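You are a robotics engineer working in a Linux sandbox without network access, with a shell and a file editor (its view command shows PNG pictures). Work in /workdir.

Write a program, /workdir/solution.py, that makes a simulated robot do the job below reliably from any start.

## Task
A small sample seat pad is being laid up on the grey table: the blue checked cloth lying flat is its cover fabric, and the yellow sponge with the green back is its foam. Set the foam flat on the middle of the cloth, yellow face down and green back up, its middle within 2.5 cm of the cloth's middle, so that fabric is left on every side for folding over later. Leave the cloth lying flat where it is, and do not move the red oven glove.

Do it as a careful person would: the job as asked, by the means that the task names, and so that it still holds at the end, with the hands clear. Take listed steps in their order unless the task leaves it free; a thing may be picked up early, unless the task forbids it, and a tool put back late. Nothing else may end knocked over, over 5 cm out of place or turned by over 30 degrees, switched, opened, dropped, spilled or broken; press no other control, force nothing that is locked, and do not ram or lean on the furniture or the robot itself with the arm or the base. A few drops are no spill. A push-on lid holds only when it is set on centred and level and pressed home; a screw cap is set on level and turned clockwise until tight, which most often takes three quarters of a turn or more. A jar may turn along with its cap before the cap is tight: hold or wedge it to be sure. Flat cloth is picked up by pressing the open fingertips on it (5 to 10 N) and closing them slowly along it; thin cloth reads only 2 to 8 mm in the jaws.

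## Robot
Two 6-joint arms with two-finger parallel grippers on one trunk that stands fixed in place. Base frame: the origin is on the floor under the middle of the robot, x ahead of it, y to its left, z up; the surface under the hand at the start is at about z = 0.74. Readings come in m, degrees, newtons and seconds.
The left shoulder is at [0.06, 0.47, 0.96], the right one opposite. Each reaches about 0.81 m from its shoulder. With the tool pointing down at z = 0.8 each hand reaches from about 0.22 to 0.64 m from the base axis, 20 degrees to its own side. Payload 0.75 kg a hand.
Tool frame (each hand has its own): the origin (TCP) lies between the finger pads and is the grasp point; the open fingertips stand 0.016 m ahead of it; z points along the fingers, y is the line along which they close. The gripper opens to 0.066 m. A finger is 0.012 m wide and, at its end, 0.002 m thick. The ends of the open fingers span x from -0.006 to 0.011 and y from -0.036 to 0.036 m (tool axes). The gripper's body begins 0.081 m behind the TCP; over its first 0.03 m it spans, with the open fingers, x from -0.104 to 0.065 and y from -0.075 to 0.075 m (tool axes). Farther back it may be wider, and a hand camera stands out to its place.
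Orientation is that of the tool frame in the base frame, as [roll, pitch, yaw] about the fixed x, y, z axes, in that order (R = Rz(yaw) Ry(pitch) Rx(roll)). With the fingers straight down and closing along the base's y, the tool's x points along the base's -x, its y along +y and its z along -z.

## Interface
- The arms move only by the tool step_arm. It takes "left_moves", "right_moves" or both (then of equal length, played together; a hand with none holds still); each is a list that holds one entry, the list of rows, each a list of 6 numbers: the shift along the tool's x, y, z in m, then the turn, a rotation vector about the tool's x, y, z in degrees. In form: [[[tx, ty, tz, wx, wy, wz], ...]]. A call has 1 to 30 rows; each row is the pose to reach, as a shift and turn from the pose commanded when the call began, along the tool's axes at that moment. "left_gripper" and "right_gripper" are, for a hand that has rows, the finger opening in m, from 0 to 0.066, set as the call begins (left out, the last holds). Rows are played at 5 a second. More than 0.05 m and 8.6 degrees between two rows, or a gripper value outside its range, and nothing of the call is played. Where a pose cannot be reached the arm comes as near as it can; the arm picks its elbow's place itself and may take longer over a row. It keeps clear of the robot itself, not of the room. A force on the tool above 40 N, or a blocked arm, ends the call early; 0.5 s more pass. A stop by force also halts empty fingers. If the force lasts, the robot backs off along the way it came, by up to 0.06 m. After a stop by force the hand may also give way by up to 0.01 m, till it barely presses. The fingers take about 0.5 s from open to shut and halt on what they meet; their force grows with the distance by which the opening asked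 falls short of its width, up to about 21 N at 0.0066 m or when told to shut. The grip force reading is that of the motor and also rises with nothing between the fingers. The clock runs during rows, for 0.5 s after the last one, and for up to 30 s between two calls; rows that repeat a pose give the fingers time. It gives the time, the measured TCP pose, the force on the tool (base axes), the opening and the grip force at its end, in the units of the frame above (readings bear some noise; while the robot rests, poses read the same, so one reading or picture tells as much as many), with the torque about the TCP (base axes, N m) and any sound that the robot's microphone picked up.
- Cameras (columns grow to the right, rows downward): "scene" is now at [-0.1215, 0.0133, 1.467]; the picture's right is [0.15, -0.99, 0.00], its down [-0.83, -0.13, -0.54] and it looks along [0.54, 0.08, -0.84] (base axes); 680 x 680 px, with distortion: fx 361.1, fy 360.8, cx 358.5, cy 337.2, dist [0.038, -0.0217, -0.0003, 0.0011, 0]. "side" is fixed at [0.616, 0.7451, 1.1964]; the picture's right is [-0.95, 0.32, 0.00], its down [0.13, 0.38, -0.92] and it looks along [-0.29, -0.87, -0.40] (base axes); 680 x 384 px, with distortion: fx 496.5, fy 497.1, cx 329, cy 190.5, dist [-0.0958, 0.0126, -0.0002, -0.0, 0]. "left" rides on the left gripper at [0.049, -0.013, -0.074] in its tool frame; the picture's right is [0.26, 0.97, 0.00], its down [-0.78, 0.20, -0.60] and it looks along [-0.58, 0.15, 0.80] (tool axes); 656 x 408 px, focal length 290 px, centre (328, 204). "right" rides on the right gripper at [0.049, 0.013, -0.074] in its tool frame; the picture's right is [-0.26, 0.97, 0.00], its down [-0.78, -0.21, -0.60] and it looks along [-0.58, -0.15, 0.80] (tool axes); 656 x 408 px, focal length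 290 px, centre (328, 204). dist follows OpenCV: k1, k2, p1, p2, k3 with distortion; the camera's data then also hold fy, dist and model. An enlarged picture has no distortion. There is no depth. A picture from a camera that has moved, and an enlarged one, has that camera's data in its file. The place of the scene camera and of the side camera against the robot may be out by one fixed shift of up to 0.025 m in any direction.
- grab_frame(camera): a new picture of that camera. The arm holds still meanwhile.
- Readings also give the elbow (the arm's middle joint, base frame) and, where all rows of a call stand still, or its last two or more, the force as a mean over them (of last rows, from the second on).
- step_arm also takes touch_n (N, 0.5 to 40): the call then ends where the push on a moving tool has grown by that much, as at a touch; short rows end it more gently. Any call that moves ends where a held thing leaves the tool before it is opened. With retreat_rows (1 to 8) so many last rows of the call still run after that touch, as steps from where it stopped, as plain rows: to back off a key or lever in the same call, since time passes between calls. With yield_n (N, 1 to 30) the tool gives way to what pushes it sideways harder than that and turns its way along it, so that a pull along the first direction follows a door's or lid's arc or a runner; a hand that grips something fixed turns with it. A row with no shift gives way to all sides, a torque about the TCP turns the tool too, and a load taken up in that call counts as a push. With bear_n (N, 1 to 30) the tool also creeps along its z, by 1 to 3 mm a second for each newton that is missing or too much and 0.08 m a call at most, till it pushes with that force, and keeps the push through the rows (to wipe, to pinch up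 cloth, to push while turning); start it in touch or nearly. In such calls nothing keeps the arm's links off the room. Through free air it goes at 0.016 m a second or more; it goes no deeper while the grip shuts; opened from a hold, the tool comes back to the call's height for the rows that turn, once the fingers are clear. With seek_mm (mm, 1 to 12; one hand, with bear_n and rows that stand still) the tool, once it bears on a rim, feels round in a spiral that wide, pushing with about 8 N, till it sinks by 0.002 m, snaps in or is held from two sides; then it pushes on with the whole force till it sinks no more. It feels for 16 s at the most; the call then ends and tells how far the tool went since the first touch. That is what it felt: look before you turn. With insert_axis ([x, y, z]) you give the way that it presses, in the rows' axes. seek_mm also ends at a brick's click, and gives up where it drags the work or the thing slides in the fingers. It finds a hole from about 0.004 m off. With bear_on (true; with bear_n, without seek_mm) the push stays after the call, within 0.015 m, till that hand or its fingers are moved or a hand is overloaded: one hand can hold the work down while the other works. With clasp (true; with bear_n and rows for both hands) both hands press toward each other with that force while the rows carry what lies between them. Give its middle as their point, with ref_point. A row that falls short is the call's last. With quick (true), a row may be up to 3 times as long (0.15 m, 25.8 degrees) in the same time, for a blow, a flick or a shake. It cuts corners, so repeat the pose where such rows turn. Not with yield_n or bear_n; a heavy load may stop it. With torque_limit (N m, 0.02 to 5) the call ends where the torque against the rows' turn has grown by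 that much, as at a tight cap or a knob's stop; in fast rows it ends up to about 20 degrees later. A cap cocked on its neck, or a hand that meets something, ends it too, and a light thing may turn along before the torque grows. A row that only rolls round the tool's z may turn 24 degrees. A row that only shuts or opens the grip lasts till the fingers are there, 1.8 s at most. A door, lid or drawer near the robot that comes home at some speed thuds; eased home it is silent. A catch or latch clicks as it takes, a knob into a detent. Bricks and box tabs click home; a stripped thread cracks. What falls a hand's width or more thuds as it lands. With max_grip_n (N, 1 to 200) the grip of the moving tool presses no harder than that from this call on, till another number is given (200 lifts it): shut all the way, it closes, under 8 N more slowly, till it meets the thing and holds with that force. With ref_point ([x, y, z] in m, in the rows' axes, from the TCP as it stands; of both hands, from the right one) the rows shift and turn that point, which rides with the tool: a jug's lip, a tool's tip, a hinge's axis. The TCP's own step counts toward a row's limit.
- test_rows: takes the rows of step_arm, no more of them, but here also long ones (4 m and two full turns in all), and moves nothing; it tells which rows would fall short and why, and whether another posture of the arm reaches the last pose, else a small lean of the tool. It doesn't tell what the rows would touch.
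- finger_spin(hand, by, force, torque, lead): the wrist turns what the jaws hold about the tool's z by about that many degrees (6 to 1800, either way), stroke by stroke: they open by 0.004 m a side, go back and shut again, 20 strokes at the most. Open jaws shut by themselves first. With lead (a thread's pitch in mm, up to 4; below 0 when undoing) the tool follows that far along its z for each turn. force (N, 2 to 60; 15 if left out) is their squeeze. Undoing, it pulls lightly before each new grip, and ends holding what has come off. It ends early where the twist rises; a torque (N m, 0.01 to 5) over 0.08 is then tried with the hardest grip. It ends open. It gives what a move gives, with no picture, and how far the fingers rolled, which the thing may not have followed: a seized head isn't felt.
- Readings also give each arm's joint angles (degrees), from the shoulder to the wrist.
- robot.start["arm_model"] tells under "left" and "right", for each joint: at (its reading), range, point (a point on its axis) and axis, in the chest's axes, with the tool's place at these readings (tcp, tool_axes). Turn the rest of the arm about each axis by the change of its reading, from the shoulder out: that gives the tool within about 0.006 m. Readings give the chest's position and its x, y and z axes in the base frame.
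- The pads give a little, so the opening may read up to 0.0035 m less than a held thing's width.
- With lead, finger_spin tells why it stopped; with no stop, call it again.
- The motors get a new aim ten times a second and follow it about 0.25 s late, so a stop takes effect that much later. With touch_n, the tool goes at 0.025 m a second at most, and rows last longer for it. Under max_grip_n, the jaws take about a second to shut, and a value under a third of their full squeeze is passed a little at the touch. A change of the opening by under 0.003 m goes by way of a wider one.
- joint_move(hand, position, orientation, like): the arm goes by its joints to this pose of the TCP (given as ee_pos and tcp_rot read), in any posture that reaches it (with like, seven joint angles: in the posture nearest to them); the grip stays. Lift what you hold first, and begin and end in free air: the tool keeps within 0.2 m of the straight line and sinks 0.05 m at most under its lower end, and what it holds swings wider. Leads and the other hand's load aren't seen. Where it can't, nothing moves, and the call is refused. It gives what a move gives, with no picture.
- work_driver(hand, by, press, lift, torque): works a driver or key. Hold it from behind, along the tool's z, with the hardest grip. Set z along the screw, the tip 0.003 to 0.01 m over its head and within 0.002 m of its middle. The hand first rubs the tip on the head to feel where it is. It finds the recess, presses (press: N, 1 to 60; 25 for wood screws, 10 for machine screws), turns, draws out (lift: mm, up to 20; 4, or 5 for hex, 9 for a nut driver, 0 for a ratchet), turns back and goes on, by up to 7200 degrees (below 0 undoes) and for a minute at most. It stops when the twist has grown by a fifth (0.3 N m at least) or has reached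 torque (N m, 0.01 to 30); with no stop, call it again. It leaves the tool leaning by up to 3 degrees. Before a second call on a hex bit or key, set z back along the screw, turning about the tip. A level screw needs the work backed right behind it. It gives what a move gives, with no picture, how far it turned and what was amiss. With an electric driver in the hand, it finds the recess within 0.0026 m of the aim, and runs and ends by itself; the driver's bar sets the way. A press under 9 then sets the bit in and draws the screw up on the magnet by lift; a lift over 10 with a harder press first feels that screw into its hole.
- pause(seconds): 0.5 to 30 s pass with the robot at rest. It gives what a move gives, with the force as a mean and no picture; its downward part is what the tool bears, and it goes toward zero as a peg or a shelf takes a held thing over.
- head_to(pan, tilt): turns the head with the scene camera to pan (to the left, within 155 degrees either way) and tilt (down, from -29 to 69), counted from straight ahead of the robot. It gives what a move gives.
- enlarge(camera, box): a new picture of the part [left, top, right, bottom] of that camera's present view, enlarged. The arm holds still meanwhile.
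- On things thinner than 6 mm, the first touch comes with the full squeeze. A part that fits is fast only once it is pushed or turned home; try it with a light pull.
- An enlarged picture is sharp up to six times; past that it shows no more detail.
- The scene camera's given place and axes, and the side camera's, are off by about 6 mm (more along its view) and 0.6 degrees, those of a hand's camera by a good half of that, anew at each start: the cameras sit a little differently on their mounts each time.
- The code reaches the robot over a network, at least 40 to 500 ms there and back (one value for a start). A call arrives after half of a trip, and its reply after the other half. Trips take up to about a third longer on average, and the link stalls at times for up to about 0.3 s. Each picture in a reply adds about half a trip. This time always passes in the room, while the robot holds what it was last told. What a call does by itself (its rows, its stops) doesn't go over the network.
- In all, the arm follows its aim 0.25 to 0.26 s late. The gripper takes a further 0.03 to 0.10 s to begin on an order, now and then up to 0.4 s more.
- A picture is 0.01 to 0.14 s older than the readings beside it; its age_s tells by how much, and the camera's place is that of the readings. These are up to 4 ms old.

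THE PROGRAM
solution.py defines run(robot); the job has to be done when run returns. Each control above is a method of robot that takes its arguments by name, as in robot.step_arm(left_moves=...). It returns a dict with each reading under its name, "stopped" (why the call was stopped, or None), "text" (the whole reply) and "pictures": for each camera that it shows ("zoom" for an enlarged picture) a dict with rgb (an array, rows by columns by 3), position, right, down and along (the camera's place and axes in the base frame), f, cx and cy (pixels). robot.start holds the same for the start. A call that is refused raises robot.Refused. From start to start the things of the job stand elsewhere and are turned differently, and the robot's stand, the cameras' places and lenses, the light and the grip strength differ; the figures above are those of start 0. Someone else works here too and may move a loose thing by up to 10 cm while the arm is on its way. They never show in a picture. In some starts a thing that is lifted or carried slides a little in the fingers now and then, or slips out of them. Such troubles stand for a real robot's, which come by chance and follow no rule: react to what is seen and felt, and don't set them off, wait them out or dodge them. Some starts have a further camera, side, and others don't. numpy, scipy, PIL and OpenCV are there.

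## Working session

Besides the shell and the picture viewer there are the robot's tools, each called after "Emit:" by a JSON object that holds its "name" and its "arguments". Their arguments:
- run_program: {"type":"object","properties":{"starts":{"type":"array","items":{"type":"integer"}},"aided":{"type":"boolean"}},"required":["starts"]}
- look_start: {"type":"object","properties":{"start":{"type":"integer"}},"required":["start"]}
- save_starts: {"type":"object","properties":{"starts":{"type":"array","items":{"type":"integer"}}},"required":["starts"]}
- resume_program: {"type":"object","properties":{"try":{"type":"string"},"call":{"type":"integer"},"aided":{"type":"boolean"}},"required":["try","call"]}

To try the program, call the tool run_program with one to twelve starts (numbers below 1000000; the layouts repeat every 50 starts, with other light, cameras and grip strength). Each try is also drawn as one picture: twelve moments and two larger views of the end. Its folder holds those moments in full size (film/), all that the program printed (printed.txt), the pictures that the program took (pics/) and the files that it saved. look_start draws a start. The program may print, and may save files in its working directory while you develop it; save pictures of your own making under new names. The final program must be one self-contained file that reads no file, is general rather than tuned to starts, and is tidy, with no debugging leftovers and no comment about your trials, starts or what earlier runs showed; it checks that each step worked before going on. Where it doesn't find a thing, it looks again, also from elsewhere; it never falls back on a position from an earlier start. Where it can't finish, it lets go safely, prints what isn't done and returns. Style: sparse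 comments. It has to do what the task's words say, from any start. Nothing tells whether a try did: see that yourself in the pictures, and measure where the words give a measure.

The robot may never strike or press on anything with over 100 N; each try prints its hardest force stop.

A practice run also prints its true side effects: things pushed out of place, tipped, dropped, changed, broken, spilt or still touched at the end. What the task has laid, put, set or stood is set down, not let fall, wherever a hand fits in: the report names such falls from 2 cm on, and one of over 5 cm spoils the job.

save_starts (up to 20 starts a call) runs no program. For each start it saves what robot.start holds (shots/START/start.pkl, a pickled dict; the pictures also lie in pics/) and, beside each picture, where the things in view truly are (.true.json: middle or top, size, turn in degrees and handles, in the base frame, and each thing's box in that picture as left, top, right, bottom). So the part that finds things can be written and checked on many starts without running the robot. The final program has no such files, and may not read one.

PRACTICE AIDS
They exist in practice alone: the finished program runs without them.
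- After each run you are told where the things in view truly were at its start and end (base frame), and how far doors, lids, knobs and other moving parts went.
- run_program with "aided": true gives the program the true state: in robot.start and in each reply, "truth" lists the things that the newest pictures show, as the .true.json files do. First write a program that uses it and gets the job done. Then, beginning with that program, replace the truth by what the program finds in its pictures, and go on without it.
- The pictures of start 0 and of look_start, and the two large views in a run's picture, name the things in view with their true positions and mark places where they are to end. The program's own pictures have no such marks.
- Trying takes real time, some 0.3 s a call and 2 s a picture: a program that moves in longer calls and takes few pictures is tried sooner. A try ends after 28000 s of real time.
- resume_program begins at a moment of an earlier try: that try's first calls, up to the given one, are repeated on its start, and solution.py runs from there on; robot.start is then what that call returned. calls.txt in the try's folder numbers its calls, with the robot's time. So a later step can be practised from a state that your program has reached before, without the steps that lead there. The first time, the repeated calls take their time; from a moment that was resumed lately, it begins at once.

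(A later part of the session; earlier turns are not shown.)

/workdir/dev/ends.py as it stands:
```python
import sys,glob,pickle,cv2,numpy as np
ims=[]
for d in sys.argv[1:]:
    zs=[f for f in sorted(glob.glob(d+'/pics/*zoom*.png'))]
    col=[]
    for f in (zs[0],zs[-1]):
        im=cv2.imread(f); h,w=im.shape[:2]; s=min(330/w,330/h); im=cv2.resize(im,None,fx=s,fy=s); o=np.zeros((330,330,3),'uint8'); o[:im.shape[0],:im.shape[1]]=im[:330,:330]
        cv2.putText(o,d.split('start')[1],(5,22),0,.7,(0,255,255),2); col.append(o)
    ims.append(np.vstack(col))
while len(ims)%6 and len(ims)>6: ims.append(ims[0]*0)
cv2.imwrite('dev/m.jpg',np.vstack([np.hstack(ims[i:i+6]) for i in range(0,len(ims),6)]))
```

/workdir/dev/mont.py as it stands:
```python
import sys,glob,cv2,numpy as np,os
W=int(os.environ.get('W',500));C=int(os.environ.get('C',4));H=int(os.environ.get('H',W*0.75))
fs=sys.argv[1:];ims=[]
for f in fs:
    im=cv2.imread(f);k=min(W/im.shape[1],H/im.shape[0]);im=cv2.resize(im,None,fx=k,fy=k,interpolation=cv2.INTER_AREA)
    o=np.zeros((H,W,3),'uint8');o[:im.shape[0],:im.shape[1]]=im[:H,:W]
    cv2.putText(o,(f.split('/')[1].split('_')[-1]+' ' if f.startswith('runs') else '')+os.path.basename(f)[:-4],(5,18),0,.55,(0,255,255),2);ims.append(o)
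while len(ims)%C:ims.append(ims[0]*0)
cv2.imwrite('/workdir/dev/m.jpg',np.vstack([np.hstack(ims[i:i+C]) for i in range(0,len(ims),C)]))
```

Emit:
{"name": "run_program", "arguments": {"starts": [720,721,722,723,724,725,726,727,728,729]}}

```text
start 720: the program ran to its end; ended at 36 s after 28 calls; force stops 0; side effects: none; picture: runs/042_start720/film.png
truly, at the start (base frame, m): sponge middle [0.358, 0.178, 0.756]; staff table top [0.43, -0.175, 0.74], turned 90.0 degrees; tea towel middle [0.37, -0.102, 0.743], its own corners [[0.537, -0.216, 0.741], [0.535, -0.211, 0.743], [0.529, -0.212, 0.744], [0.524, -0.212, 0.746]], 26% lying open; oven glove middle [0.568, 0.237, 0.754], turned 90.0 degrees
truly, at the end (base frame, m): sponge middle [0.377, -0.1, 0.76]; staff table top [0.43, -0.175, 0.74], turned 90.0 degrees; tea towel middle [0.37, -0.102, 0.743], its own corners [[0.537, -0.216, 0.741], [0.535, -0.211, 0.743], [0.529, -0.212, 0.744], [0.524, -0.212, 0.746]], 26% lying open; oven glove middle [0.568, 0.237, 0.754], turned 90.0 degrees
Done: the foam lies on the middle of the cloth.

start 721: the program ran to its end; ended at 35 s after 24 calls; force stops 0; side effects: none; picture: runs/042_start721/film.png
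truly, at the start (base frame, m): sponge middle [0.352, 0.139, 0.756]; staff table top [0.43, -0.125, 0.74], turned 90.0 degrees; tea towel middle [0.372, -0.051, 0.746], its own corners [[0.539, -0.161, 0.741], [0.537, -0.157, 0.744], [0.531, -0.159, 0.746], [0.526, -0.158, 0.748]], 25% lying open; oven glove middle [0.568, 0.038, 0.754], turned 90.0 degrees
truly, at the end (base frame, m): sponge middle [0.378, -0.052, 0.76]; staff table top [0.43, -0.125, 0.74], turned 90.0 degrees; tea towel middle [0.372, -0.052, 0.746], its own corners [[0.539, -0.161, 0.741], [0.537, -0.157, 0.744], [0.531, -0.159, 0.746], [0.526, -0.158, 0.748]], 25% lying open
Done: the foam lies on the middle of the cloth.

start 722: the program ran to its end; ended at 43 s after 33 calls; force stops 0; side effects: none; picture: runs/042_start722/film.png
truly, at the start (base frame, m): sponge middle [0.308, 0.126, 0.756]; staff table top [0.53, -0.275, 0.74], turned 90.0 degrees; tea towel middle [0.47, -0.201, 0.743], its own corners [[0.637, -0.316, 0.741], [0.635, -0.311, 0.743], [0.629, -0.312, 0.744], [0.624, -0.312, 0.746]], 26% lying open; oven glove middle [0.509, 0.079, 0.754], turned 90.0 degrees
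truly, at the end (base frame, m): sponge middle [0.464, -0.205, 0.76]; staff table top [0.53, -0.275, 0.74], turned 90.0 degrees; tea towel middle [0.47, -0.201, 0.743], its own corners [[0.637, -0.316, 0.741], [0.635, -0.311, 0.743], [0.629, -0.312, 0.744], [0.624, -0.312, 0.746]], 26% lying open; oven glove middle [0.509, 0.079, 0.754], turned 90.0 degrees
Done: the foam lies on the middle of the cloth.

start 723: the program ran to its end; ended at 31 s after 24 calls; force stops 0; side effects: none; picture: runs/042_start723/film.png
truly, at the start (base frame, m): sponge middle [0.333, 0.046, 0.756]; staff table top [0.58, -0.225, 0.74], turned 90.0 degrees; tea towel middle [0.52, -0.152, 0.743], its own corners [[0.687, -0.266, 0.741], [0.685, -0.261, 0.743], [0.678, -0.262, 0.744], [0.674, -0.262, 0.746]], 26% lying open; oven glove middle [0.597, 0.129, 0.754], turned 90.0 degrees
truly, at the end (base frame, m): sponge middle [0.525, -0.146, 0.76]; staff table top [0.58, -0.225, 0.74], turned 90.0 degrees; tea towel middle [0.52, -0.151, 0.743], its own corners [[0.687, -0.266, 0.741], [0.685, -0.261, 0.743], [0.678, -0.262, 0.744], [0.674, -0.262, 0.746]], 26% lying open; oven glove middle [0.597, 0.129, 0.754], turned 90.0 degrees
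Done: the foam lies on the middle of the cloth.

start 724: the program ran to its end; ended at 32 s after 24 calls; force stops 0; side effects: none; picture: runs/042_start724/film.png
truly, at the start (base frame, m): sponge middle [0.308, 0.104, 0.756]; staff table top [0.53, -0.175, 0.74], turned 90.0 degrees; tea towel middle [0.47, -0.102, 0.743], its own corners [[0.637, -0.216, 0.741], [0.635, -0.211, 0.743], [0.628, -0.212, 0.744], [0.624, -0.212, 0.746]], 26% lying open; oven glove middle [0.668, 0.089, 0.754], turned 90.0 degrees
truly, at the end (base frame, m): sponge middle [0.471, -0.104, 0.76]; staff table top [0.53, -0.175, 0.74], turned 90.0 degrees; tea towel middle [0.47, -0.102, 0.743], its own corners [[0.637, -0.216, 0.741], [0.635, -0.211, 0.743], [0.628, -0.212, 0.744], [0.624, -0.212, 0.746]], 26% lying open
Done: the foam lies on the middle of the cloth.

start 725: the program ran to its end; ended at 106 s after 92 calls; force stops 0; side effects: none; picture: runs/042_start725/film.png
truly, at the start (base frame, m): sponge middle [0.289, 0.223, 0.756]; staff table top [0.428, 0.18, 0.74], turned 135.0 degrees; tea towel middle [0.332, 0.192, 0.752], its own corners [[0.526, 0.23, 0.741], [0.521, 0.232, 0.743], [0.517, 0.226, 0.744], [0.514, 0.223, 0.746]], 25% lying open; oven glove middle [0.356, 0.448, 0.754], turned 135.0 degrees
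truly, at the end (base frame, m): sponge middle [0.329, 0.193, 0.76]; staff table top [0.428, 0.18, 0.74], turned 135.0 degrees; oven glove middle [0.356, 0.448, 0.754], turned 135.0 degrees; tea towel middle [0.335, 0.188, 0.743], its own corners [[0.532, 0.23, 0.741], [0.528, 0.231, 0.743], [0.524, 0.225, 0.744], [0.521, 0.222, 0.746]], 26% lying open
Done: the foam lies on the middle of the cloth.

start 726: the program ran to its end; ended at 37 s after 26 calls; force stops 0; side effects: none; picture: runs/042_start726/film.png
truly, at the start (base frame, m): sponge middle [0.297, 0.068, 0.756]; staff table top [0.43, -0.225, 0.74], turned 90.0 degrees; tea towel middle [0.372, -0.151, 0.746], its own corners [[0.539, -0.261, 0.741], [0.537, -0.256, 0.744], [0.531, -0.258, 0.747], [0.526, -0.258, 0.748]], 25% lying open; oven glove middle [0.568, -0.059, 0.754], turned 90.0 degrees
truly, at the end (base frame, m): sponge middle [0.379, -0.149, 0.76]; staff table top [0.43, -0.225, 0.74], turned 90.0 degrees; tea towel middle [0.372, -0.151, 0.746], its own corners [[0.539, -0.261, 0.741], [0.537, -0.256, 0.744], [0.531, -0.258, 0.747], [0.526, -0.258, 0.748]], 25% lying open
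Done: the foam lies on the middle of the cloth.

start 727: the program ran to its end; ended at 31 s after 25 calls; force stops 0; side effects: none; picture: runs/042_start727/film.png
truly, at the start (base frame, m): sponge middle [0.378, 0.07, 0.756]; staff table top [0.63, -0.175, 0.74], turned 90.0 degrees; tea towel middle [0.57, -0.102, 0.743], its own corners [[0.737, -0.216, 0.741], [0.735, -0.211, 0.743], [0.728, -0.212, 0.744], [0.724, -0.212, 0.746]], 26% lying open; oven glove middle [0.661, 0.179, 0.754], turned 90.0 degrees
truly, at the end (base frame, m): sponge middle [0.573, -0.103, 0.76]; staff table top [0.63, -0.175, 0.74], turned 90.0 degrees; tea towel middle [0.57, -0.102, 0.743], its own corners [[0.737, -0.216, 0.741], [0.735, -0.211, 0.743], [0.728, -0.212, 0.744], [0.724, -0.212, 0.746]], 26% lying open
Done: the foam lies on the middle of the cloth.

start 728: the program ran to its end; ended at 106 s after 76 calls; force stops 0; side effects: none; picture: runs/042_start728/film.png
truly, at the start (base frame, m): sponge middle [0.446, 0.0, 0.756]; staff table top [0.48, -0.175, 0.74], turned 90.0 degrees; tea towel middle [0.421, -0.099, 0.749], its own corners [[0.588, -0.209, 0.741], [0.586, -0.204, 0.743], [0.58, -0.206, 0.744], [0.575, -0.206, 0.746]], 25% lying open; oven glove middle [0.618, 0.057, 0.754], turned 90.0 degrees
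truly, at the end (base frame, m): sponge middle [0.415, -0.096, 0.76]; staff table top [0.48, -0.175, 0.74], turned 90.0 degrees; tea towel middle [0.42, -0.104, 0.743], its own corners [[0.586, -0.215, 0.741], [0.585, -0.212, 0.743], [0.578, -0.213, 0.744], [0.573, -0.213, 0.746]], 25% lying open
Done: the foam lies on the middle of the cloth.

start 729: the program ran to its end; ended at 63 s after 45 calls; force stops 0; side effects: none; picture: runs/042_start729/film.png
truly, at the start (base frame, m): sponge middle [0.395, 0.254, 0.756]; staff table top [0.43, -0.225, 0.74], turned 90.0 degrees; tea towel middle [0.37, -0.152, 0.743], its own corners [[0.537, -0.266, 0.741], [0.535, -0.261, 0.743], [0.529, -0.262, 0.744], [0.524, -0.262, 0.746]], 26% lying open; oven glove middle [0.66, 0.129, 0.754], turned 90.0 degrees
truly, at the end (base frame, m): sponge middle [0.371, -0.152, 0.76]; staff table top [0.43, -0.225, 0.74], turned 90.0 degrees; tea towel middle [0.37, -0.152, 0.743], its own corners [[0.537, -0.266, 0.741], [0.535, -0.261, 0.743], [0.529, -0.262, 0.744], [0.524, -0.262, 0.746]], 26% lying open
Done: the foam lies on the middle of the cloth.
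```

Emit:
{"name": "run_program", "arguments": {"starts": [730,731,732,733,734,735,736,737,738,739]}}

```text
start 730: the program ran to its end; ended at 33 s after 26 calls; force stops 0; side effects: none; picture: runs/043_start730/film.png
truly, at the start (base frame, m): sponge middle [0.329, 0.264, 0.756]; staff table top [0.43, -0.175, 0.74], turned 90.0 degrees; tea towel middle [0.37, -0.102, 0.743], its own corners [[0.537, -0.216, 0.741], [0.535, -0.211, 0.743], [0.528, -0.212, 0.744], [0.524, -0.212, 0.746]], 26% lying open; oven glove middle [0.647, 0.179, 0.754], turned 90.0 degrees
truly, at the end (base frame, m): sponge middle [0.379, -0.099, 0.76]; staff table top [0.43, -0.175, 0.74], turned 90.0 degrees; tea towel middle [0.371, -0.104, 0.743], its own corners [[0.538, -0.218, 0.741], [0.536, -0.214, 0.743], [0.53, -0.215, 0.744], [0.525, -0.215, 0.746]], 27% lying open
Done: the foam lies on the middle of the cloth.

start 731: the program ran to its end; ended at 30 s after 27 calls; force stops 0; side effects: none; picture: runs/043_start731/film.png
truly, at the start (base frame, m): sponge middle [0.347, 0.043, 0.756]; staff table top [0.58, -0.225, 0.74], turned 90.0 degrees; oven glove middle [0.566, 0.129, 0.754], turned 90.0 degrees; tea towel middle [0.52, -0.152, 0.743], its own corners [[0.687, -0.266, 0.741], [0.685, -0.261, 0.743], [0.678, -0.262, 0.744], [0.674, -0.262, 0.746]], 26% lying open
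truly, at the end (base frame, m): sponge middle [0.522, -0.14, 0.76]; staff table top [0.58, -0.225, 0.74], turned 90.0 degrees; tea towel middle [0.52, -0.152, 0.743], its own corners [[0.687, -0.266, 0.741], [0.685, -0.261, 0.743], [0.678, -0.262, 0.744], [0.674, -0.262, 0.746]], 26% lying open; oven glove middle [0.566, 0.129, 0.754], turned 90.0 degrees
Done: the foam lies on the middle of the cloth.

start 732: the program ran to its end; ended at 150 s after 119 calls; force stops 0; side effects: none; picture: runs/043_start732/film.png
truly, at the start (base frame, m): staff table top [0.48, -0.125, 0.74], turned 90.0 degrees; tea towel middle [0.415, -0.052, 0.755], its own corners [[0.58, -0.161, 0.742], [0.578, -0.157, 0.744], [0.572, -0.159, 0.747], [0.567, -0.158, 0.748]], 24% lying open; oven glove middle [0.618, 0.042, 0.754], turned 90.0 degrees
truly, at the end (base frame, m): staff table top [0.48, -0.125, 0.74], turned 90.0 degrees; tea towel middle [0.408, -0.066, 0.753], its own corners [[0.508, -0.222, 0.741], [0.507, -0.218, 0.743], [0.501, -0.217, 0.744], [0.496, -0.214, 0.746]], 22% lying open
Not done: the foam was not found.

start 733: the program ran to its end; ended at 35 s after 25 calls; force stops 0; side effects: none; picture: runs/043_start733/film.png
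truly, at the start (base frame, m): sponge middle [0.288, 0.111, 0.756]; staff table top [0.48, -0.175, 0.74], turned 90.0 degrees; tea towel middle [0.42, -0.102, 0.743], its own corners [[0.587, -0.216, 0.741], [0.585, -0.211, 0.743], [0.578, -0.212, 0.744], [0.574, -0.212, 0.746]], 26% lying open; oven glove middle [0.549, 0.179, 0.754], turned 90.0 degrees
truly, at the end (base frame, m): sponge middle [0.418, -0.097, 0.76]; staff table top [0.48, -0.175, 0.74], turned 90.0 degrees; tea towel middle [0.42, -0.102, 0.743], its own corners [[0.587, -0.216, 0.741], [0.585, -0.211, 0.743], [0.578, -0.212, 0.744], [0.574, -0.212, 0.746]], 26% lying open; oven glove middle [0.549, 0.179, 0.754], turned 90.0 degrees
Done: the foam lies on the middle of the cloth.

start 734: the program ran to its end; ended at 31 s after 24 calls; force stops 0; side effects: none; picture: runs/043_start734/film.png
truly, at the start (base frame, m): sponge middle [0.402, 0.154, 0.756]; staff table top [0.43, -0.175, 0.74], turned 90.0 degrees; tea towel middle [0.37, -0.102, 0.743], its own corners [[0.537, -0.216, 0.741], [0.535, -0.211, 0.743], [0.528, -0.212, 0.744], [0.524, -0.212, 0.746]], 26% lying open; oven glove middle [0.568, 0.092, 0.754], turned 90.0 degrees
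truly, at the end (base frame, m): sponge middle [0.378, -0.093, 0.76]; staff table top [0.43, -0.175, 0.74], turned 90.0 degrees; tea towel middle [0.37, -0.102, 0.743], its own corners [[0.537, -0.216, 0.741], [0.535, -0.211, 0.743], [0.528, -0.212, 0.744], [0.524, -0.212, 0.746]], 26% lying open
Done: the foam lies on the middle of the cloth.

start 735: the program ran to its end; ended at 35 s after 25 calls; force stops 0; side effects: none; picture: runs/043_start735/film.png
truly, at the start (base frame, m): sponge middle [0.301, 0.18, 0.756]; staff table top [0.53, -0.075, 0.74], turned 90.0 degrees; tea towel middle [0.47, -0.002, 0.743], its own corners [[0.637, -0.116, 0.741], [0.635, -0.111, 0.743], [0.628, -0.112, 0.744], [0.624, -0.112, 0.746]], 26% lying open; oven glove middle [0.668, 0.203, 0.754], turned 90.0 degrees
truly, at the end (base frame, m): sponge middle [0.476, 0.006, 0.76]; staff table top [0.53, -0.075, 0.74], turned 90.0 degrees
Done: the foam lies on the middle of the cloth.

start 736: the program ran to its end; ended at 34 s after 27 calls; force stops 0; side effects: none; picture: runs/043_start736/film.png
truly, at the start (base frame, m): sponge middle [0.457, 0.101, 0.756]; staff table top [0.48, -0.225, 0.74], turned 90.0 degrees; tea towel middle [0.422, -0.151, 0.744], its own corners [[0.589, -0.263, 0.741], [0.587, -0.259, 0.743], [0.581, -0.261, 0.744], [0.575, -0.261, 0.746]], 25% lying open; oven glove middle [0.618, -0.015, 0.754], turned 90.0 degrees
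truly, at the end (base frame, m): sponge middle [0.426, -0.152, 0.76]; staff table top [0.48, -0.225, 0.74], turned 90.0 degrees; tea towel middle [0.422, -0.151, 0.744], its own corners [[0.589, -0.263, 0.741], [0.587, -0.259, 0.743], [0.581, -0.261, 0.744], [0.575, -0.261, 0.746]], 25% lying open
Done: the foam lies on the middle of the cloth.

start 737: the program ran to its end; ended at 32 s after 27 calls; force stops 0; side effects: none; picture: runs/043_start737/film.png
truly, at the start (base frame, m): sponge middle [0.327, 0.153, 0.756]; staff table top [0.48, -0.225, 0.74], turned 90.0 degrees; tea towel middle [0.42, -0.152, 0.743], its own corners [[0.587, -0.266, 0.741], [0.585, -0.261, 0.743], [0.579, -0.262, 0.744], [0.574, -0.262, 0.746]], 26% lying open; oven glove middle [0.546, 0.129, 0.754], turned 90.0 degrees
truly, at the end (base frame, m): sponge middle [0.42, -0.153, 0.76]; staff table top [0.48, -0.225, 0.74], turned 90.0 degrees; tea towel middle [0.42, -0.152, 0.743], its own corners [[0.587, -0.266, 0.741], [0.585, -0.261, 0.743], [0.579, -0.262, 0.744], [0.574, -0.262, 0.746]], 26% lying open; oven glove middle [0.546, 0.129, 0.754], turned 90.0 degrees
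Done: the foam lies on the middle of the cloth.

start 738: the program ran to its end; ended at 63 s after 50 calls; force stops 0; side effects: none; picture: runs/043_start738/film.png
truly, at the start (base frame, m): sponge middle [0.296, 0.197, 0.756]; staff table top [0.48, -0.225, 0.74], turned 90.0 degrees; oven glove middle [0.454, 0.129, 0.754], turned 90.0 degrees; tea towel middle [0.42, -0.152, 0.743], its own corners [[0.587, -0.266, 0.741], [0.585, -0.261, 0.743], [0.579, -0.262, 0.744], [0.574, -0.262, 0.746]], 26% lying open
truly, at the end (base frame, m): sponge middle [0.425, -0.141, 0.76]; staff table top [0.48, -0.225, 0.74], turned 90.0 degrees; tea towel middle [0.421, -0.151, 0.743], its own corners [[0.587, -0.265, 0.741], [0.585, -0.26, 0.743], [0.578, -0.261, 0.744], [0.574, -0.261, 0.746]], 26% lying open; oven glove middle [0.454, 0.129, 0.754], turned 90.0 degrees
Done: the foam lies on the middle of the cloth.

start 739: the program ran to its end; ended at 29 s after 26 calls; force stops 0; side effects: none; picture: runs/043_start739/film.png
truly, at the start (base frame, m): sponge middle [0.417, 0.067, 0.756]; staff table top [0.48, -0.225, 0.74], turned 90.0 degrees; tea towel middle [0.42, -0.152, 0.743], its own corners [[0.587, -0.266, 0.741], [0.585, -0.261, 0.743], [0.578, -0.262, 0.744], [0.574, -0.262, 0.746]], 26% lying open; oven glove middle [0.673, 0.129, 0.754], turned 90.0 degrees
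truly, at the end (base frame, m): sponge middle [0.42, -0.145, 0.76]; staff table top [0.48, -0.225, 0.74], turned 90.0 degrees; tea towel middle [0.42, -0.152, 0.743], its own corners [[0.587, -0.266, 0.741], [0.585, -0.261, 0.743], [0.578, -0.262, 0.744], [0.574, -0.262, 0.746]], 26% lying open
Done: the foam lies on the middle of the cloth.
```

Emit:
{"name": "run_program", "arguments": {"starts": [740,741,742,743,744,745,746,747,748,749]}}

```text
start 740: the program ran to its end; ended at 33 s after 25 calls; force stops 0; side effects: none; picture: runs/044_start740/film.png
truly, at the start (base frame, m): sponge middle [0.358, 0.214, 0.756]; staff table top [0.43, -0.175, 0.74], turned 90.0 degrees; tea towel middle [0.372, -0.101, 0.743], its own corners [[0.539, -0.213, 0.741], [0.537, -0.21, 0.743], [0.53, -0.211, 0.744], [0.525, -0.21, 0.746]], 26% lying open; oven glove middle [0.568, 0.113, 0.754], turned 90.0 degrees
truly, at the end (base frame, m): sponge middle [0.378, -0.097, 0.76]; staff table top [0.43, -0.175, 0.74], turned 90.0 degrees; tea towel middle [0.372, -0.101, 0.743], its own corners [[0.539, -0.213, 0.741], [0.537, -0.21, 0.743], [0.53, -0.211, 0.744], [0.525, -0.21, 0.746]], 26% lying open; oven glove middle [0.568, 0.113, 0.754], turned 90.0 degrees
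Done: the foam lies on the middle of the cloth.

start 741: the program ran to its end; ended at 38 s after 27 calls; force stops 0; side effects: none; picture: runs/044_start741/film.png
truly, at the start (base frame, m): sponge middle [0.369, 0.13, 0.756]; staff table top [0.53, -0.275, 0.74], turned 90.0 degrees; tea towel middle [0.47, -0.202, 0.743], its own corners [[0.637, -0.316, 0.741], [0.635, -0.311, 0.743], [0.628, -0.312, 0.744], [0.624, -0.312, 0.746]], 26% lying open; oven glove middle [0.668, 0.11, 0.754], turned 90.0 degrees
truly, at the end (base frame, m): sponge middle [0.466, -0.193, 0.76]; staff table top [0.53, -0.275, 0.74], turned 90.0 degrees; tea towel middle [0.47, -0.202, 0.743], its own corners [[0.637, -0.316, 0.741], [0.635, -0.311, 0.743], [0.628, -0.312, 0.744], [0.624, -0.312, 0.746]], 26% lying open
Done: the foam lies on the middle of the cloth.

start 742: the program ran to its end; ended at 30 s after 25 calls; force stops 0; side effects: none; picture: runs/044_start742/film.png
truly, at the start (base frame, m): sponge middle [0.429, 0.043, 0.756]; staff table top [0.43, -0.225, 0.74], turned 90.0 degrees; tea towel middle [0.371, -0.151, 0.743], its own corners [[0.539, -0.263, 0.741], [0.537, -0.258, 0.743], [0.53, -0.26, 0.744], [0.526, -0.26, 0.746]], 26% lying open; oven glove middle [0.568, 0.032, 0.754], turned 90.0 degrees
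truly, at the end (base frame, m): sponge middle [0.377, -0.144, 0.76]; staff table top [0.43, -0.225, 0.74], turned 90.0 degrees; tea towel middle [0.372, -0.15, 0.743], its own corners [[0.539, -0.263, 0.741], [0.537, -0.258, 0.743], [0.531, -0.26, 0.744], [0.526, -0.259, 0.746]], 26% lying open
Done: the foam lies on the middle of the cloth.

start 743: the program ran to its end; ended at 36 s after 25 calls; force stops 0; side effects: none; picture: runs/044_start743/film.png
truly, at the start (base frame, m): sponge middle [0.33, 0.169, 0.756]; staff table top [0.53, -0.275, 0.74], turned 90.0 degrees; tea towel middle [0.47, -0.201, 0.743], its own corners [[0.637, -0.316, 0.741], [0.635, -0.311, 0.743], [0.629, -0.312, 0.744], [0.624, -0.312, 0.746]], 26% lying open; oven glove middle [0.618, 0.079, 0.754], turned 90.0 degrees
truly, at the end (base frame, m): sponge middle [0.468, -0.205, 0.76]; staff table top [0.53, -0.275, 0.74], turned 90.0 degrees; tea towel middle [0.47, -0.201, 0.743], its own corners [[0.637, -0.316, 0.741], [0.635, -0.311, 0.743], [0.629, -0.312, 0.744], [0.624, -0.312, 0.746]], 26% lying open
Done: the foam lies on the middle of the cloth.

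start 744: the program ran to its end; ended at 37 s after 32 calls; force stops 0; side effects: none; picture: runs/044_start744/film.png
truly, at the start (base frame, m): sponge middle [0.333, 0.033, 0.756]; staff table top [0.58, -0.225, 0.74], turned 90.0 degrees; oven glove middle [0.638, 0.129, 0.754], turned 90.0 degrees; tea towel middle [0.52, -0.151, 0.743], its own corners [[0.687, -0.265, 0.741], [0.685, -0.261, 0.743], [0.679, -0.262, 0.744], [0.674, -0.262, 0.746]], 26% lying open
truly, at the end (base frame, m): sponge middle [0.53, -0.144, 0.76]; staff table top [0.58, -0.225, 0.74], turned 90.0 degrees; tea towel middle [0.52, -0.151, 0.743], its own corners [[0.687, -0.265, 0.741], [0.685, -0.261, 0.743], [0.679, -0.262, 0.744], [0.674, -0.262, 0.746]], 26% lying open
Done: the foam lies on the middle of the cloth.

start 745: the program ran to its end; ended at 34 s after 24 calls; force stops 0; side effects: none; picture: runs/044_start745/film.png
truly, at the start (base frame, m): sponge middle [0.467, 0.079, 0.756]; staff table top [0.43, -0.225, 0.74], turned 90.0 degrees; tea towel middle [0.37, -0.152, 0.743], its own corners [[0.537, -0.266, 0.741], [0.535, -0.261, 0.743], [0.528, -0.262, 0.744], [0.524, -0.262, 0.746]], 26% lying open; oven glove middle [0.605, 0.129, 0.754], turned 90.0 degrees
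truly, at the end (base frame, m): sponge middle [0.365, -0.152, 0.76]; staff table top [0.43, -0.225, 0.74], turned 90.0 degrees; tea towel middle [0.37, -0.152, 0.743], its own corners [[0.537, -0.266, 0.741], [0.535, -0.261, 0.743], [0.529, -0.262, 0.744], [0.524, -0.262, 0.746]], 26% lying open; oven glove middle [0.605, 0.129, 0.754], turned 90.0 degrees
Done: the foam lies on the middle of the cloth.

start 746: the program ran to its end; ended at 106 s after 71 calls; force stops 0; side effects: none; picture: runs/044_start746/film.png
truly, at the start (base frame, m): sponge middle [0.395, -0.017, 0.756]; staff table top [0.48, -0.175, 0.74], turned 90.0 degrees; tea towel middle [0.419, -0.099, 0.751], its own corners [[0.585, -0.206, 0.741], [0.583, -0.201, 0.743], [0.577, -0.203, 0.744], [0.572, -0.203, 0.746]], 24% lying open; oven glove middle [0.618, 0.007, 0.754], turned 90.0 degrees
truly, at the end (base frame, m): sponge middle [0.436, -0.089, 0.76]; staff table top [0.48, -0.175, 0.74], turned 90.0 degrees; tea towel middle [0.421, -0.1, 0.745], its own corners [[0.587, -0.21, 0.741], [0.586, -0.206, 0.743], [0.579, -0.208, 0.744], [0.574, -0.206, 0.746]], 25% lying open
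Done: the foam lies on the middle of the cloth.

start 747: the program ran to its end; ended at 39 s after 25 calls; force stops 0; side effects: none; picture: runs/044_start747/film.png
truly, at the start (base frame, m): sponge middle [0.313, 0.087, 0.756]; staff table top [0.48, -0.175, 0.74], turned 90.0 degrees; tea towel middle [0.421, -0.101, 0.745], its own corners [[0.588, -0.212, 0.741], [0.587, -0.208, 0.743], [0.581, -0.21, 0.744], [0.576, -0.209, 0.746]], 25% lying open; oven glove middle [0.618, 0.022, 0.754], turned 90.0 degrees
truly, at the end (base frame, m): sponge middle [0.426, -0.097, 0.76]; staff table top [0.48, -0.175, 0.74], turned 90.0 degrees; tea towel middle [0.421, -0.101, 0.745], its own corners [[0.588, -0.212, 0.741], [0.587, -0.208, 0.743], [0.581, -0.209, 0.744], [0.576, -0.209, 0.746]], 25% lying open
Done: the foam lies on the middle of the cloth.

start 748: the program ran to its end; ended at 33 s after 28 calls; force stops 0; side effects: none; picture: runs/044_start748/film.png
truly, at the start (base frame, m): sponge middle [0.404, 0.128, 0.756]; staff table top [0.43, -0.175, 0.74], turned 90.0 degrees; tea towel middle [0.37, -0.102, 0.743], its own corners [[0.537, -0.216, 0.741], [0.535, -0.211, 0.743], [0.528, -0.212, 0.744], [0.524, -0.212, 0.746]], 26% lying open; oven glove middle [0.568, 0.225, 0.754], turned 90.0 degrees
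truly, at the end (base frame, m): sponge middle [0.369, -0.1, 0.76]; staff table top [0.43, -0.175, 0.74], turned 90.0 degrees; tea towel middle [0.37, -0.102, 0.743], its own corners [[0.537, -0.216, 0.741], [0.535, -0.211, 0.743], [0.528, -0.212, 0.744], [0.524, -0.212, 0.746]], 26% lying open; oven glove middle [0.568, 0.225, 0.754], turned 90.0 degrees
Done: the foam lies on the middle of the cloth.

start 749: the program ran to its end; ended at 36 s after 31 calls; force stops 0; side effects: none; picture: runs/044_start749/film.png
truly, at the start (base frame, m): sponge middle [0.332, -0.008, 0.758]; staff table top [0.48, -0.225, 0.74], turned 90.0 degrees; tea towel middle [0.417, -0.148, 0.746], its own corners [[0.583, -0.263, 0.741], [0.581, -0.259, 0.743], [0.575, -0.259, 0.744], [0.57, -0.258, 0.746]], 26% lying open; oven glove middle [0.56, 0.129, 0.754], turned 90.0 degrees
truly, at the end (base frame, m): sponge middle [0.339, -0.002, 0.756]; staff table top [0.48, -0.225, 0.74], turned 90.0 degrees; tea towel middle [0.413, -0.136, 0.746], its own corners [[0.57, -0.261, 0.741], [0.568, -0.258, 0.743], [0.562, -0.257, 0.744], [0.557, -0.256, 0.746]], 25% lying open; oven glove middle [0.56, 0.129, 0.754], turned 90.0 degrees
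Not done: the foam is caught in the cloth.
```

```bash
cd /workdir && python3 dev/ends.py runs/044_start74* && cp dev/m.jpg dev/m1.jpg; ls runs/042_start729/pics runs/043_start738/pics | grep png | tr '\n' ' '; W=330 H=220 C=6 python3 dev/mont.py $(ls runs/042_start729/pics/*.png | grep -v '/000_\|scene') $(ls runs/043_start738/pics/*.png | grep -v '/000_\|scene'); md5sum solution.py
```

```text
000_left.png 000_right.png 000_scene.png 000_side.png 002_scene.png 003_zoom.png 007_left.png 009_left.png 011_left.png 014_left.png 016_left.png 019_left.png 021_left.png 027_scene.png 028_zoom.png 032_right.png 034_right.png 037_right.png 039_right.png 041_right.png 044_right.png 046_right.png 052_scene.png 053_zoom.png 000_left.png 000_right.png 000_scene.png 000_side.png 002_scene.png 003_zoom.png 007_left.png 009_left.png 011_left.png 014_left.png 016_left.png 018_left.png 021_left.png 027_scene.png 028_zoom.png 031_right.png 034_right.png 036_right.png 040_right.png 042_right.png 045_right.png 047_right.png 050_right.png 052_right.png 058_scene.png 059_zoom.png b23a1f09887054fa205597e3966c4708  solution.py
```

View /workdir/dev/m1.jpg

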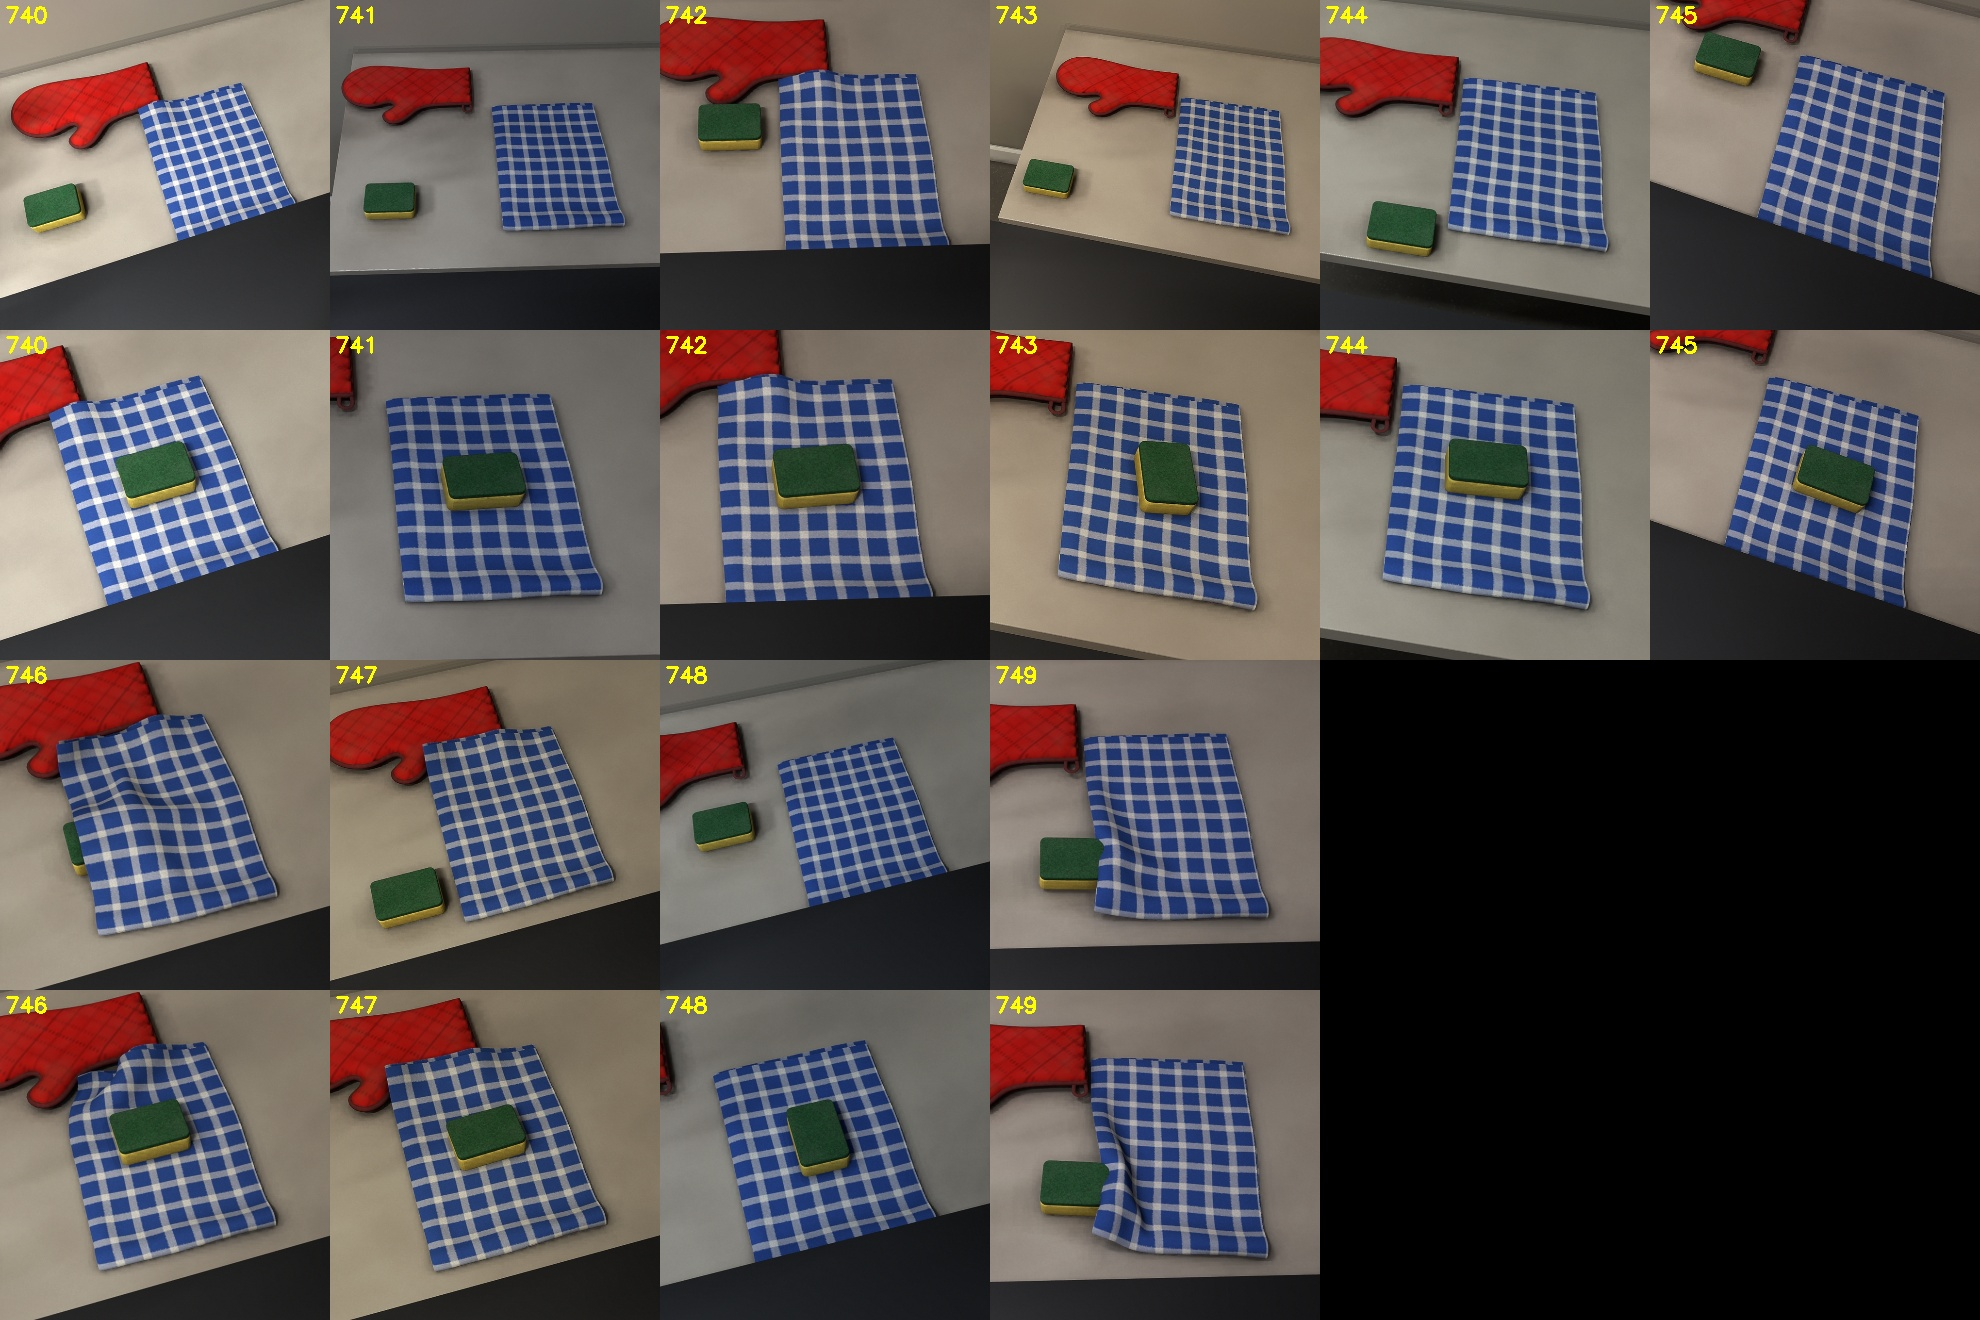

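View /workdir/dev/m.jpg

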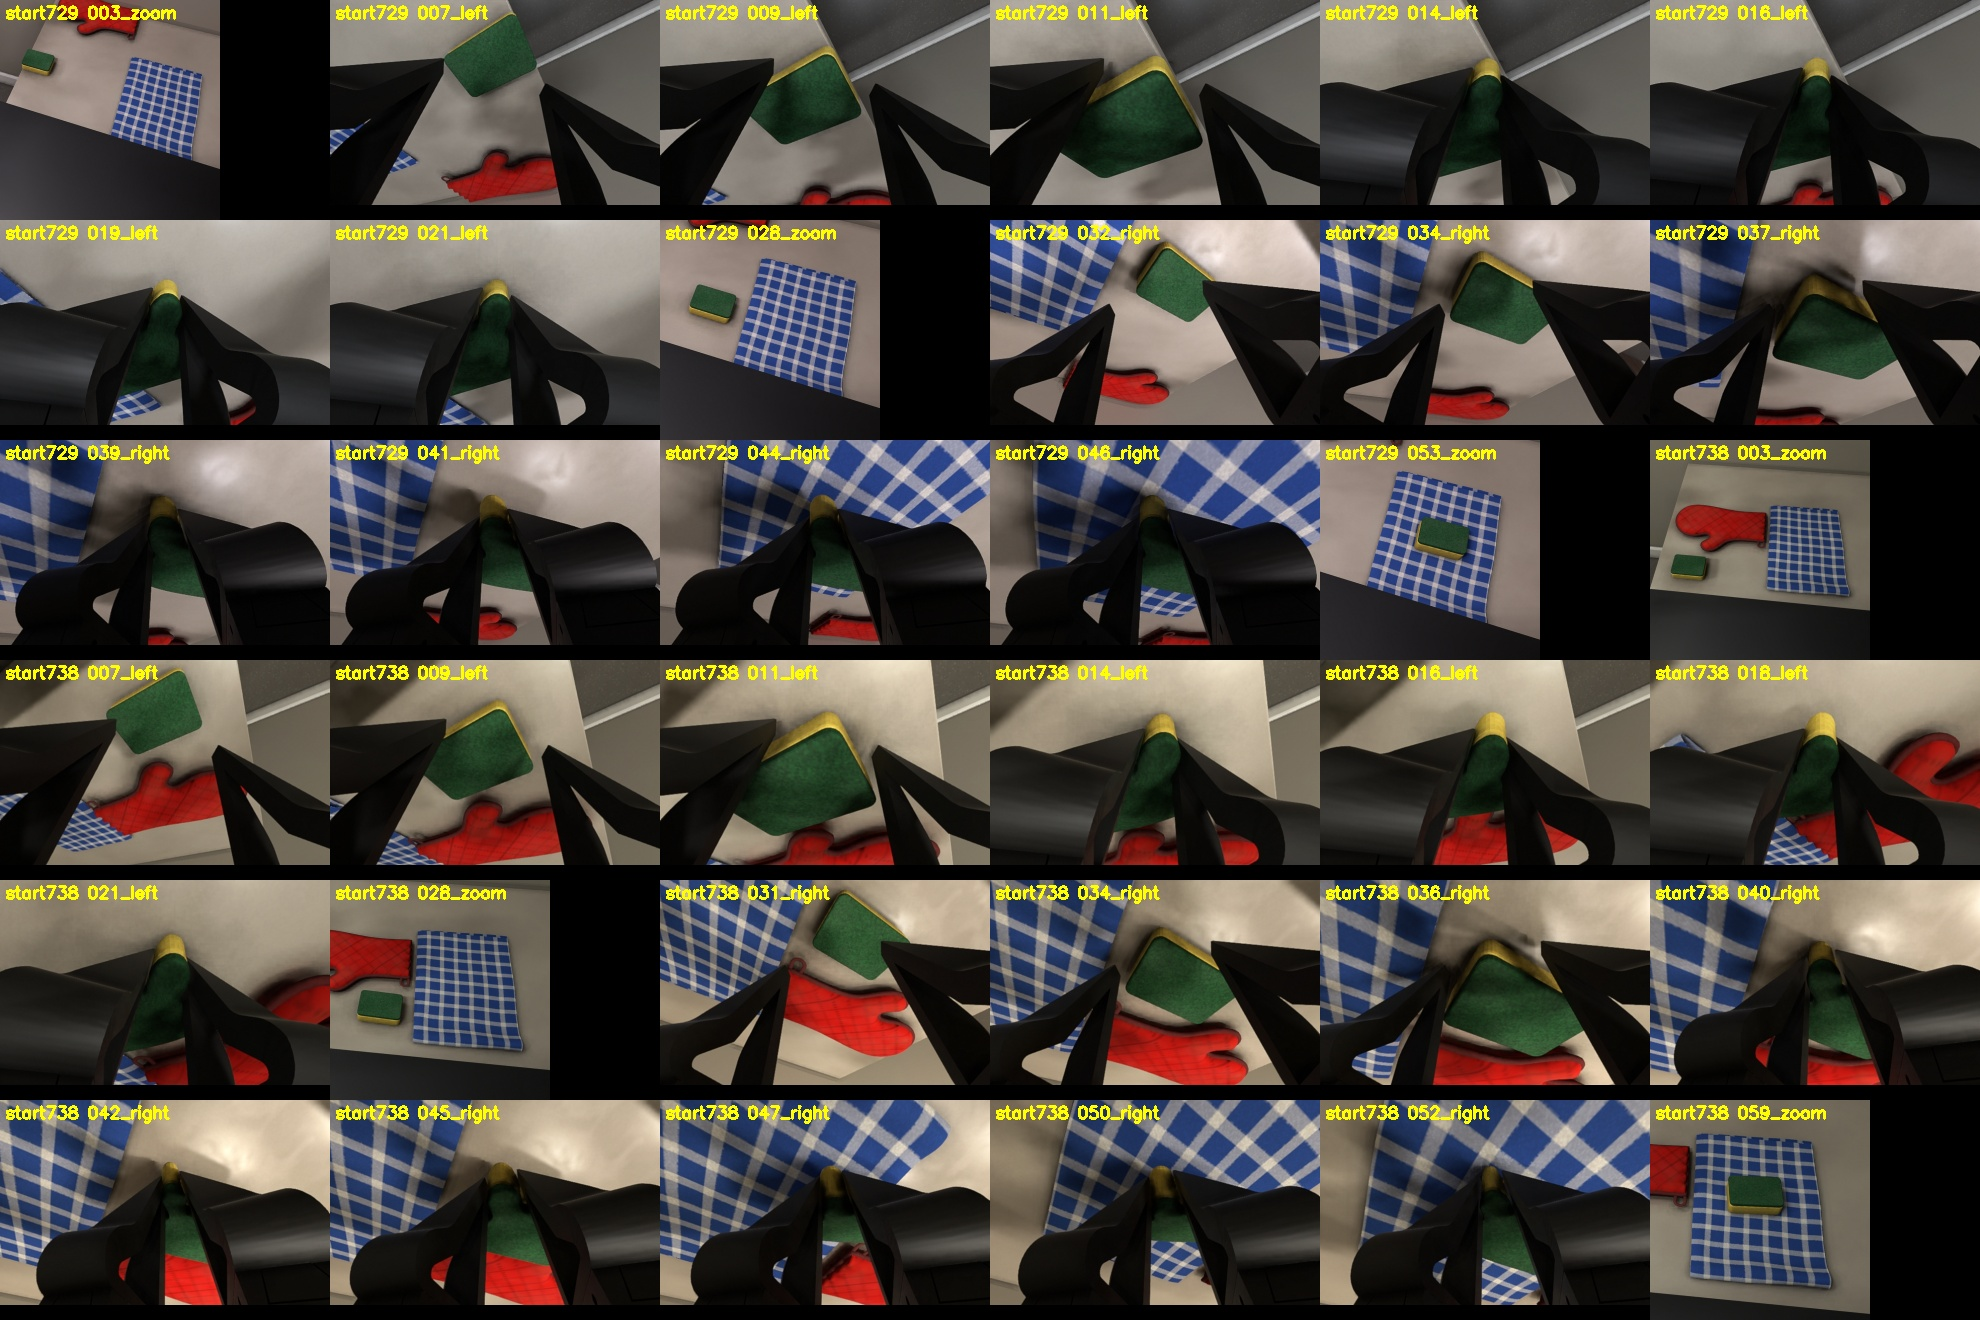

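```bash
cd /workdir && W=380 H=380 C=5 python3 dev/mont.py runs/044_start746/pics/*zoom.png runs/038_start646/pics/*zoom.png runs/040_start702/pics/*zoom.png runs/042_start728/pics/*zoom.png; ls runs/044_start746/pics/*zoom.png | wc -l
```

```text
8
```

View /workdir/dev/m.jpg

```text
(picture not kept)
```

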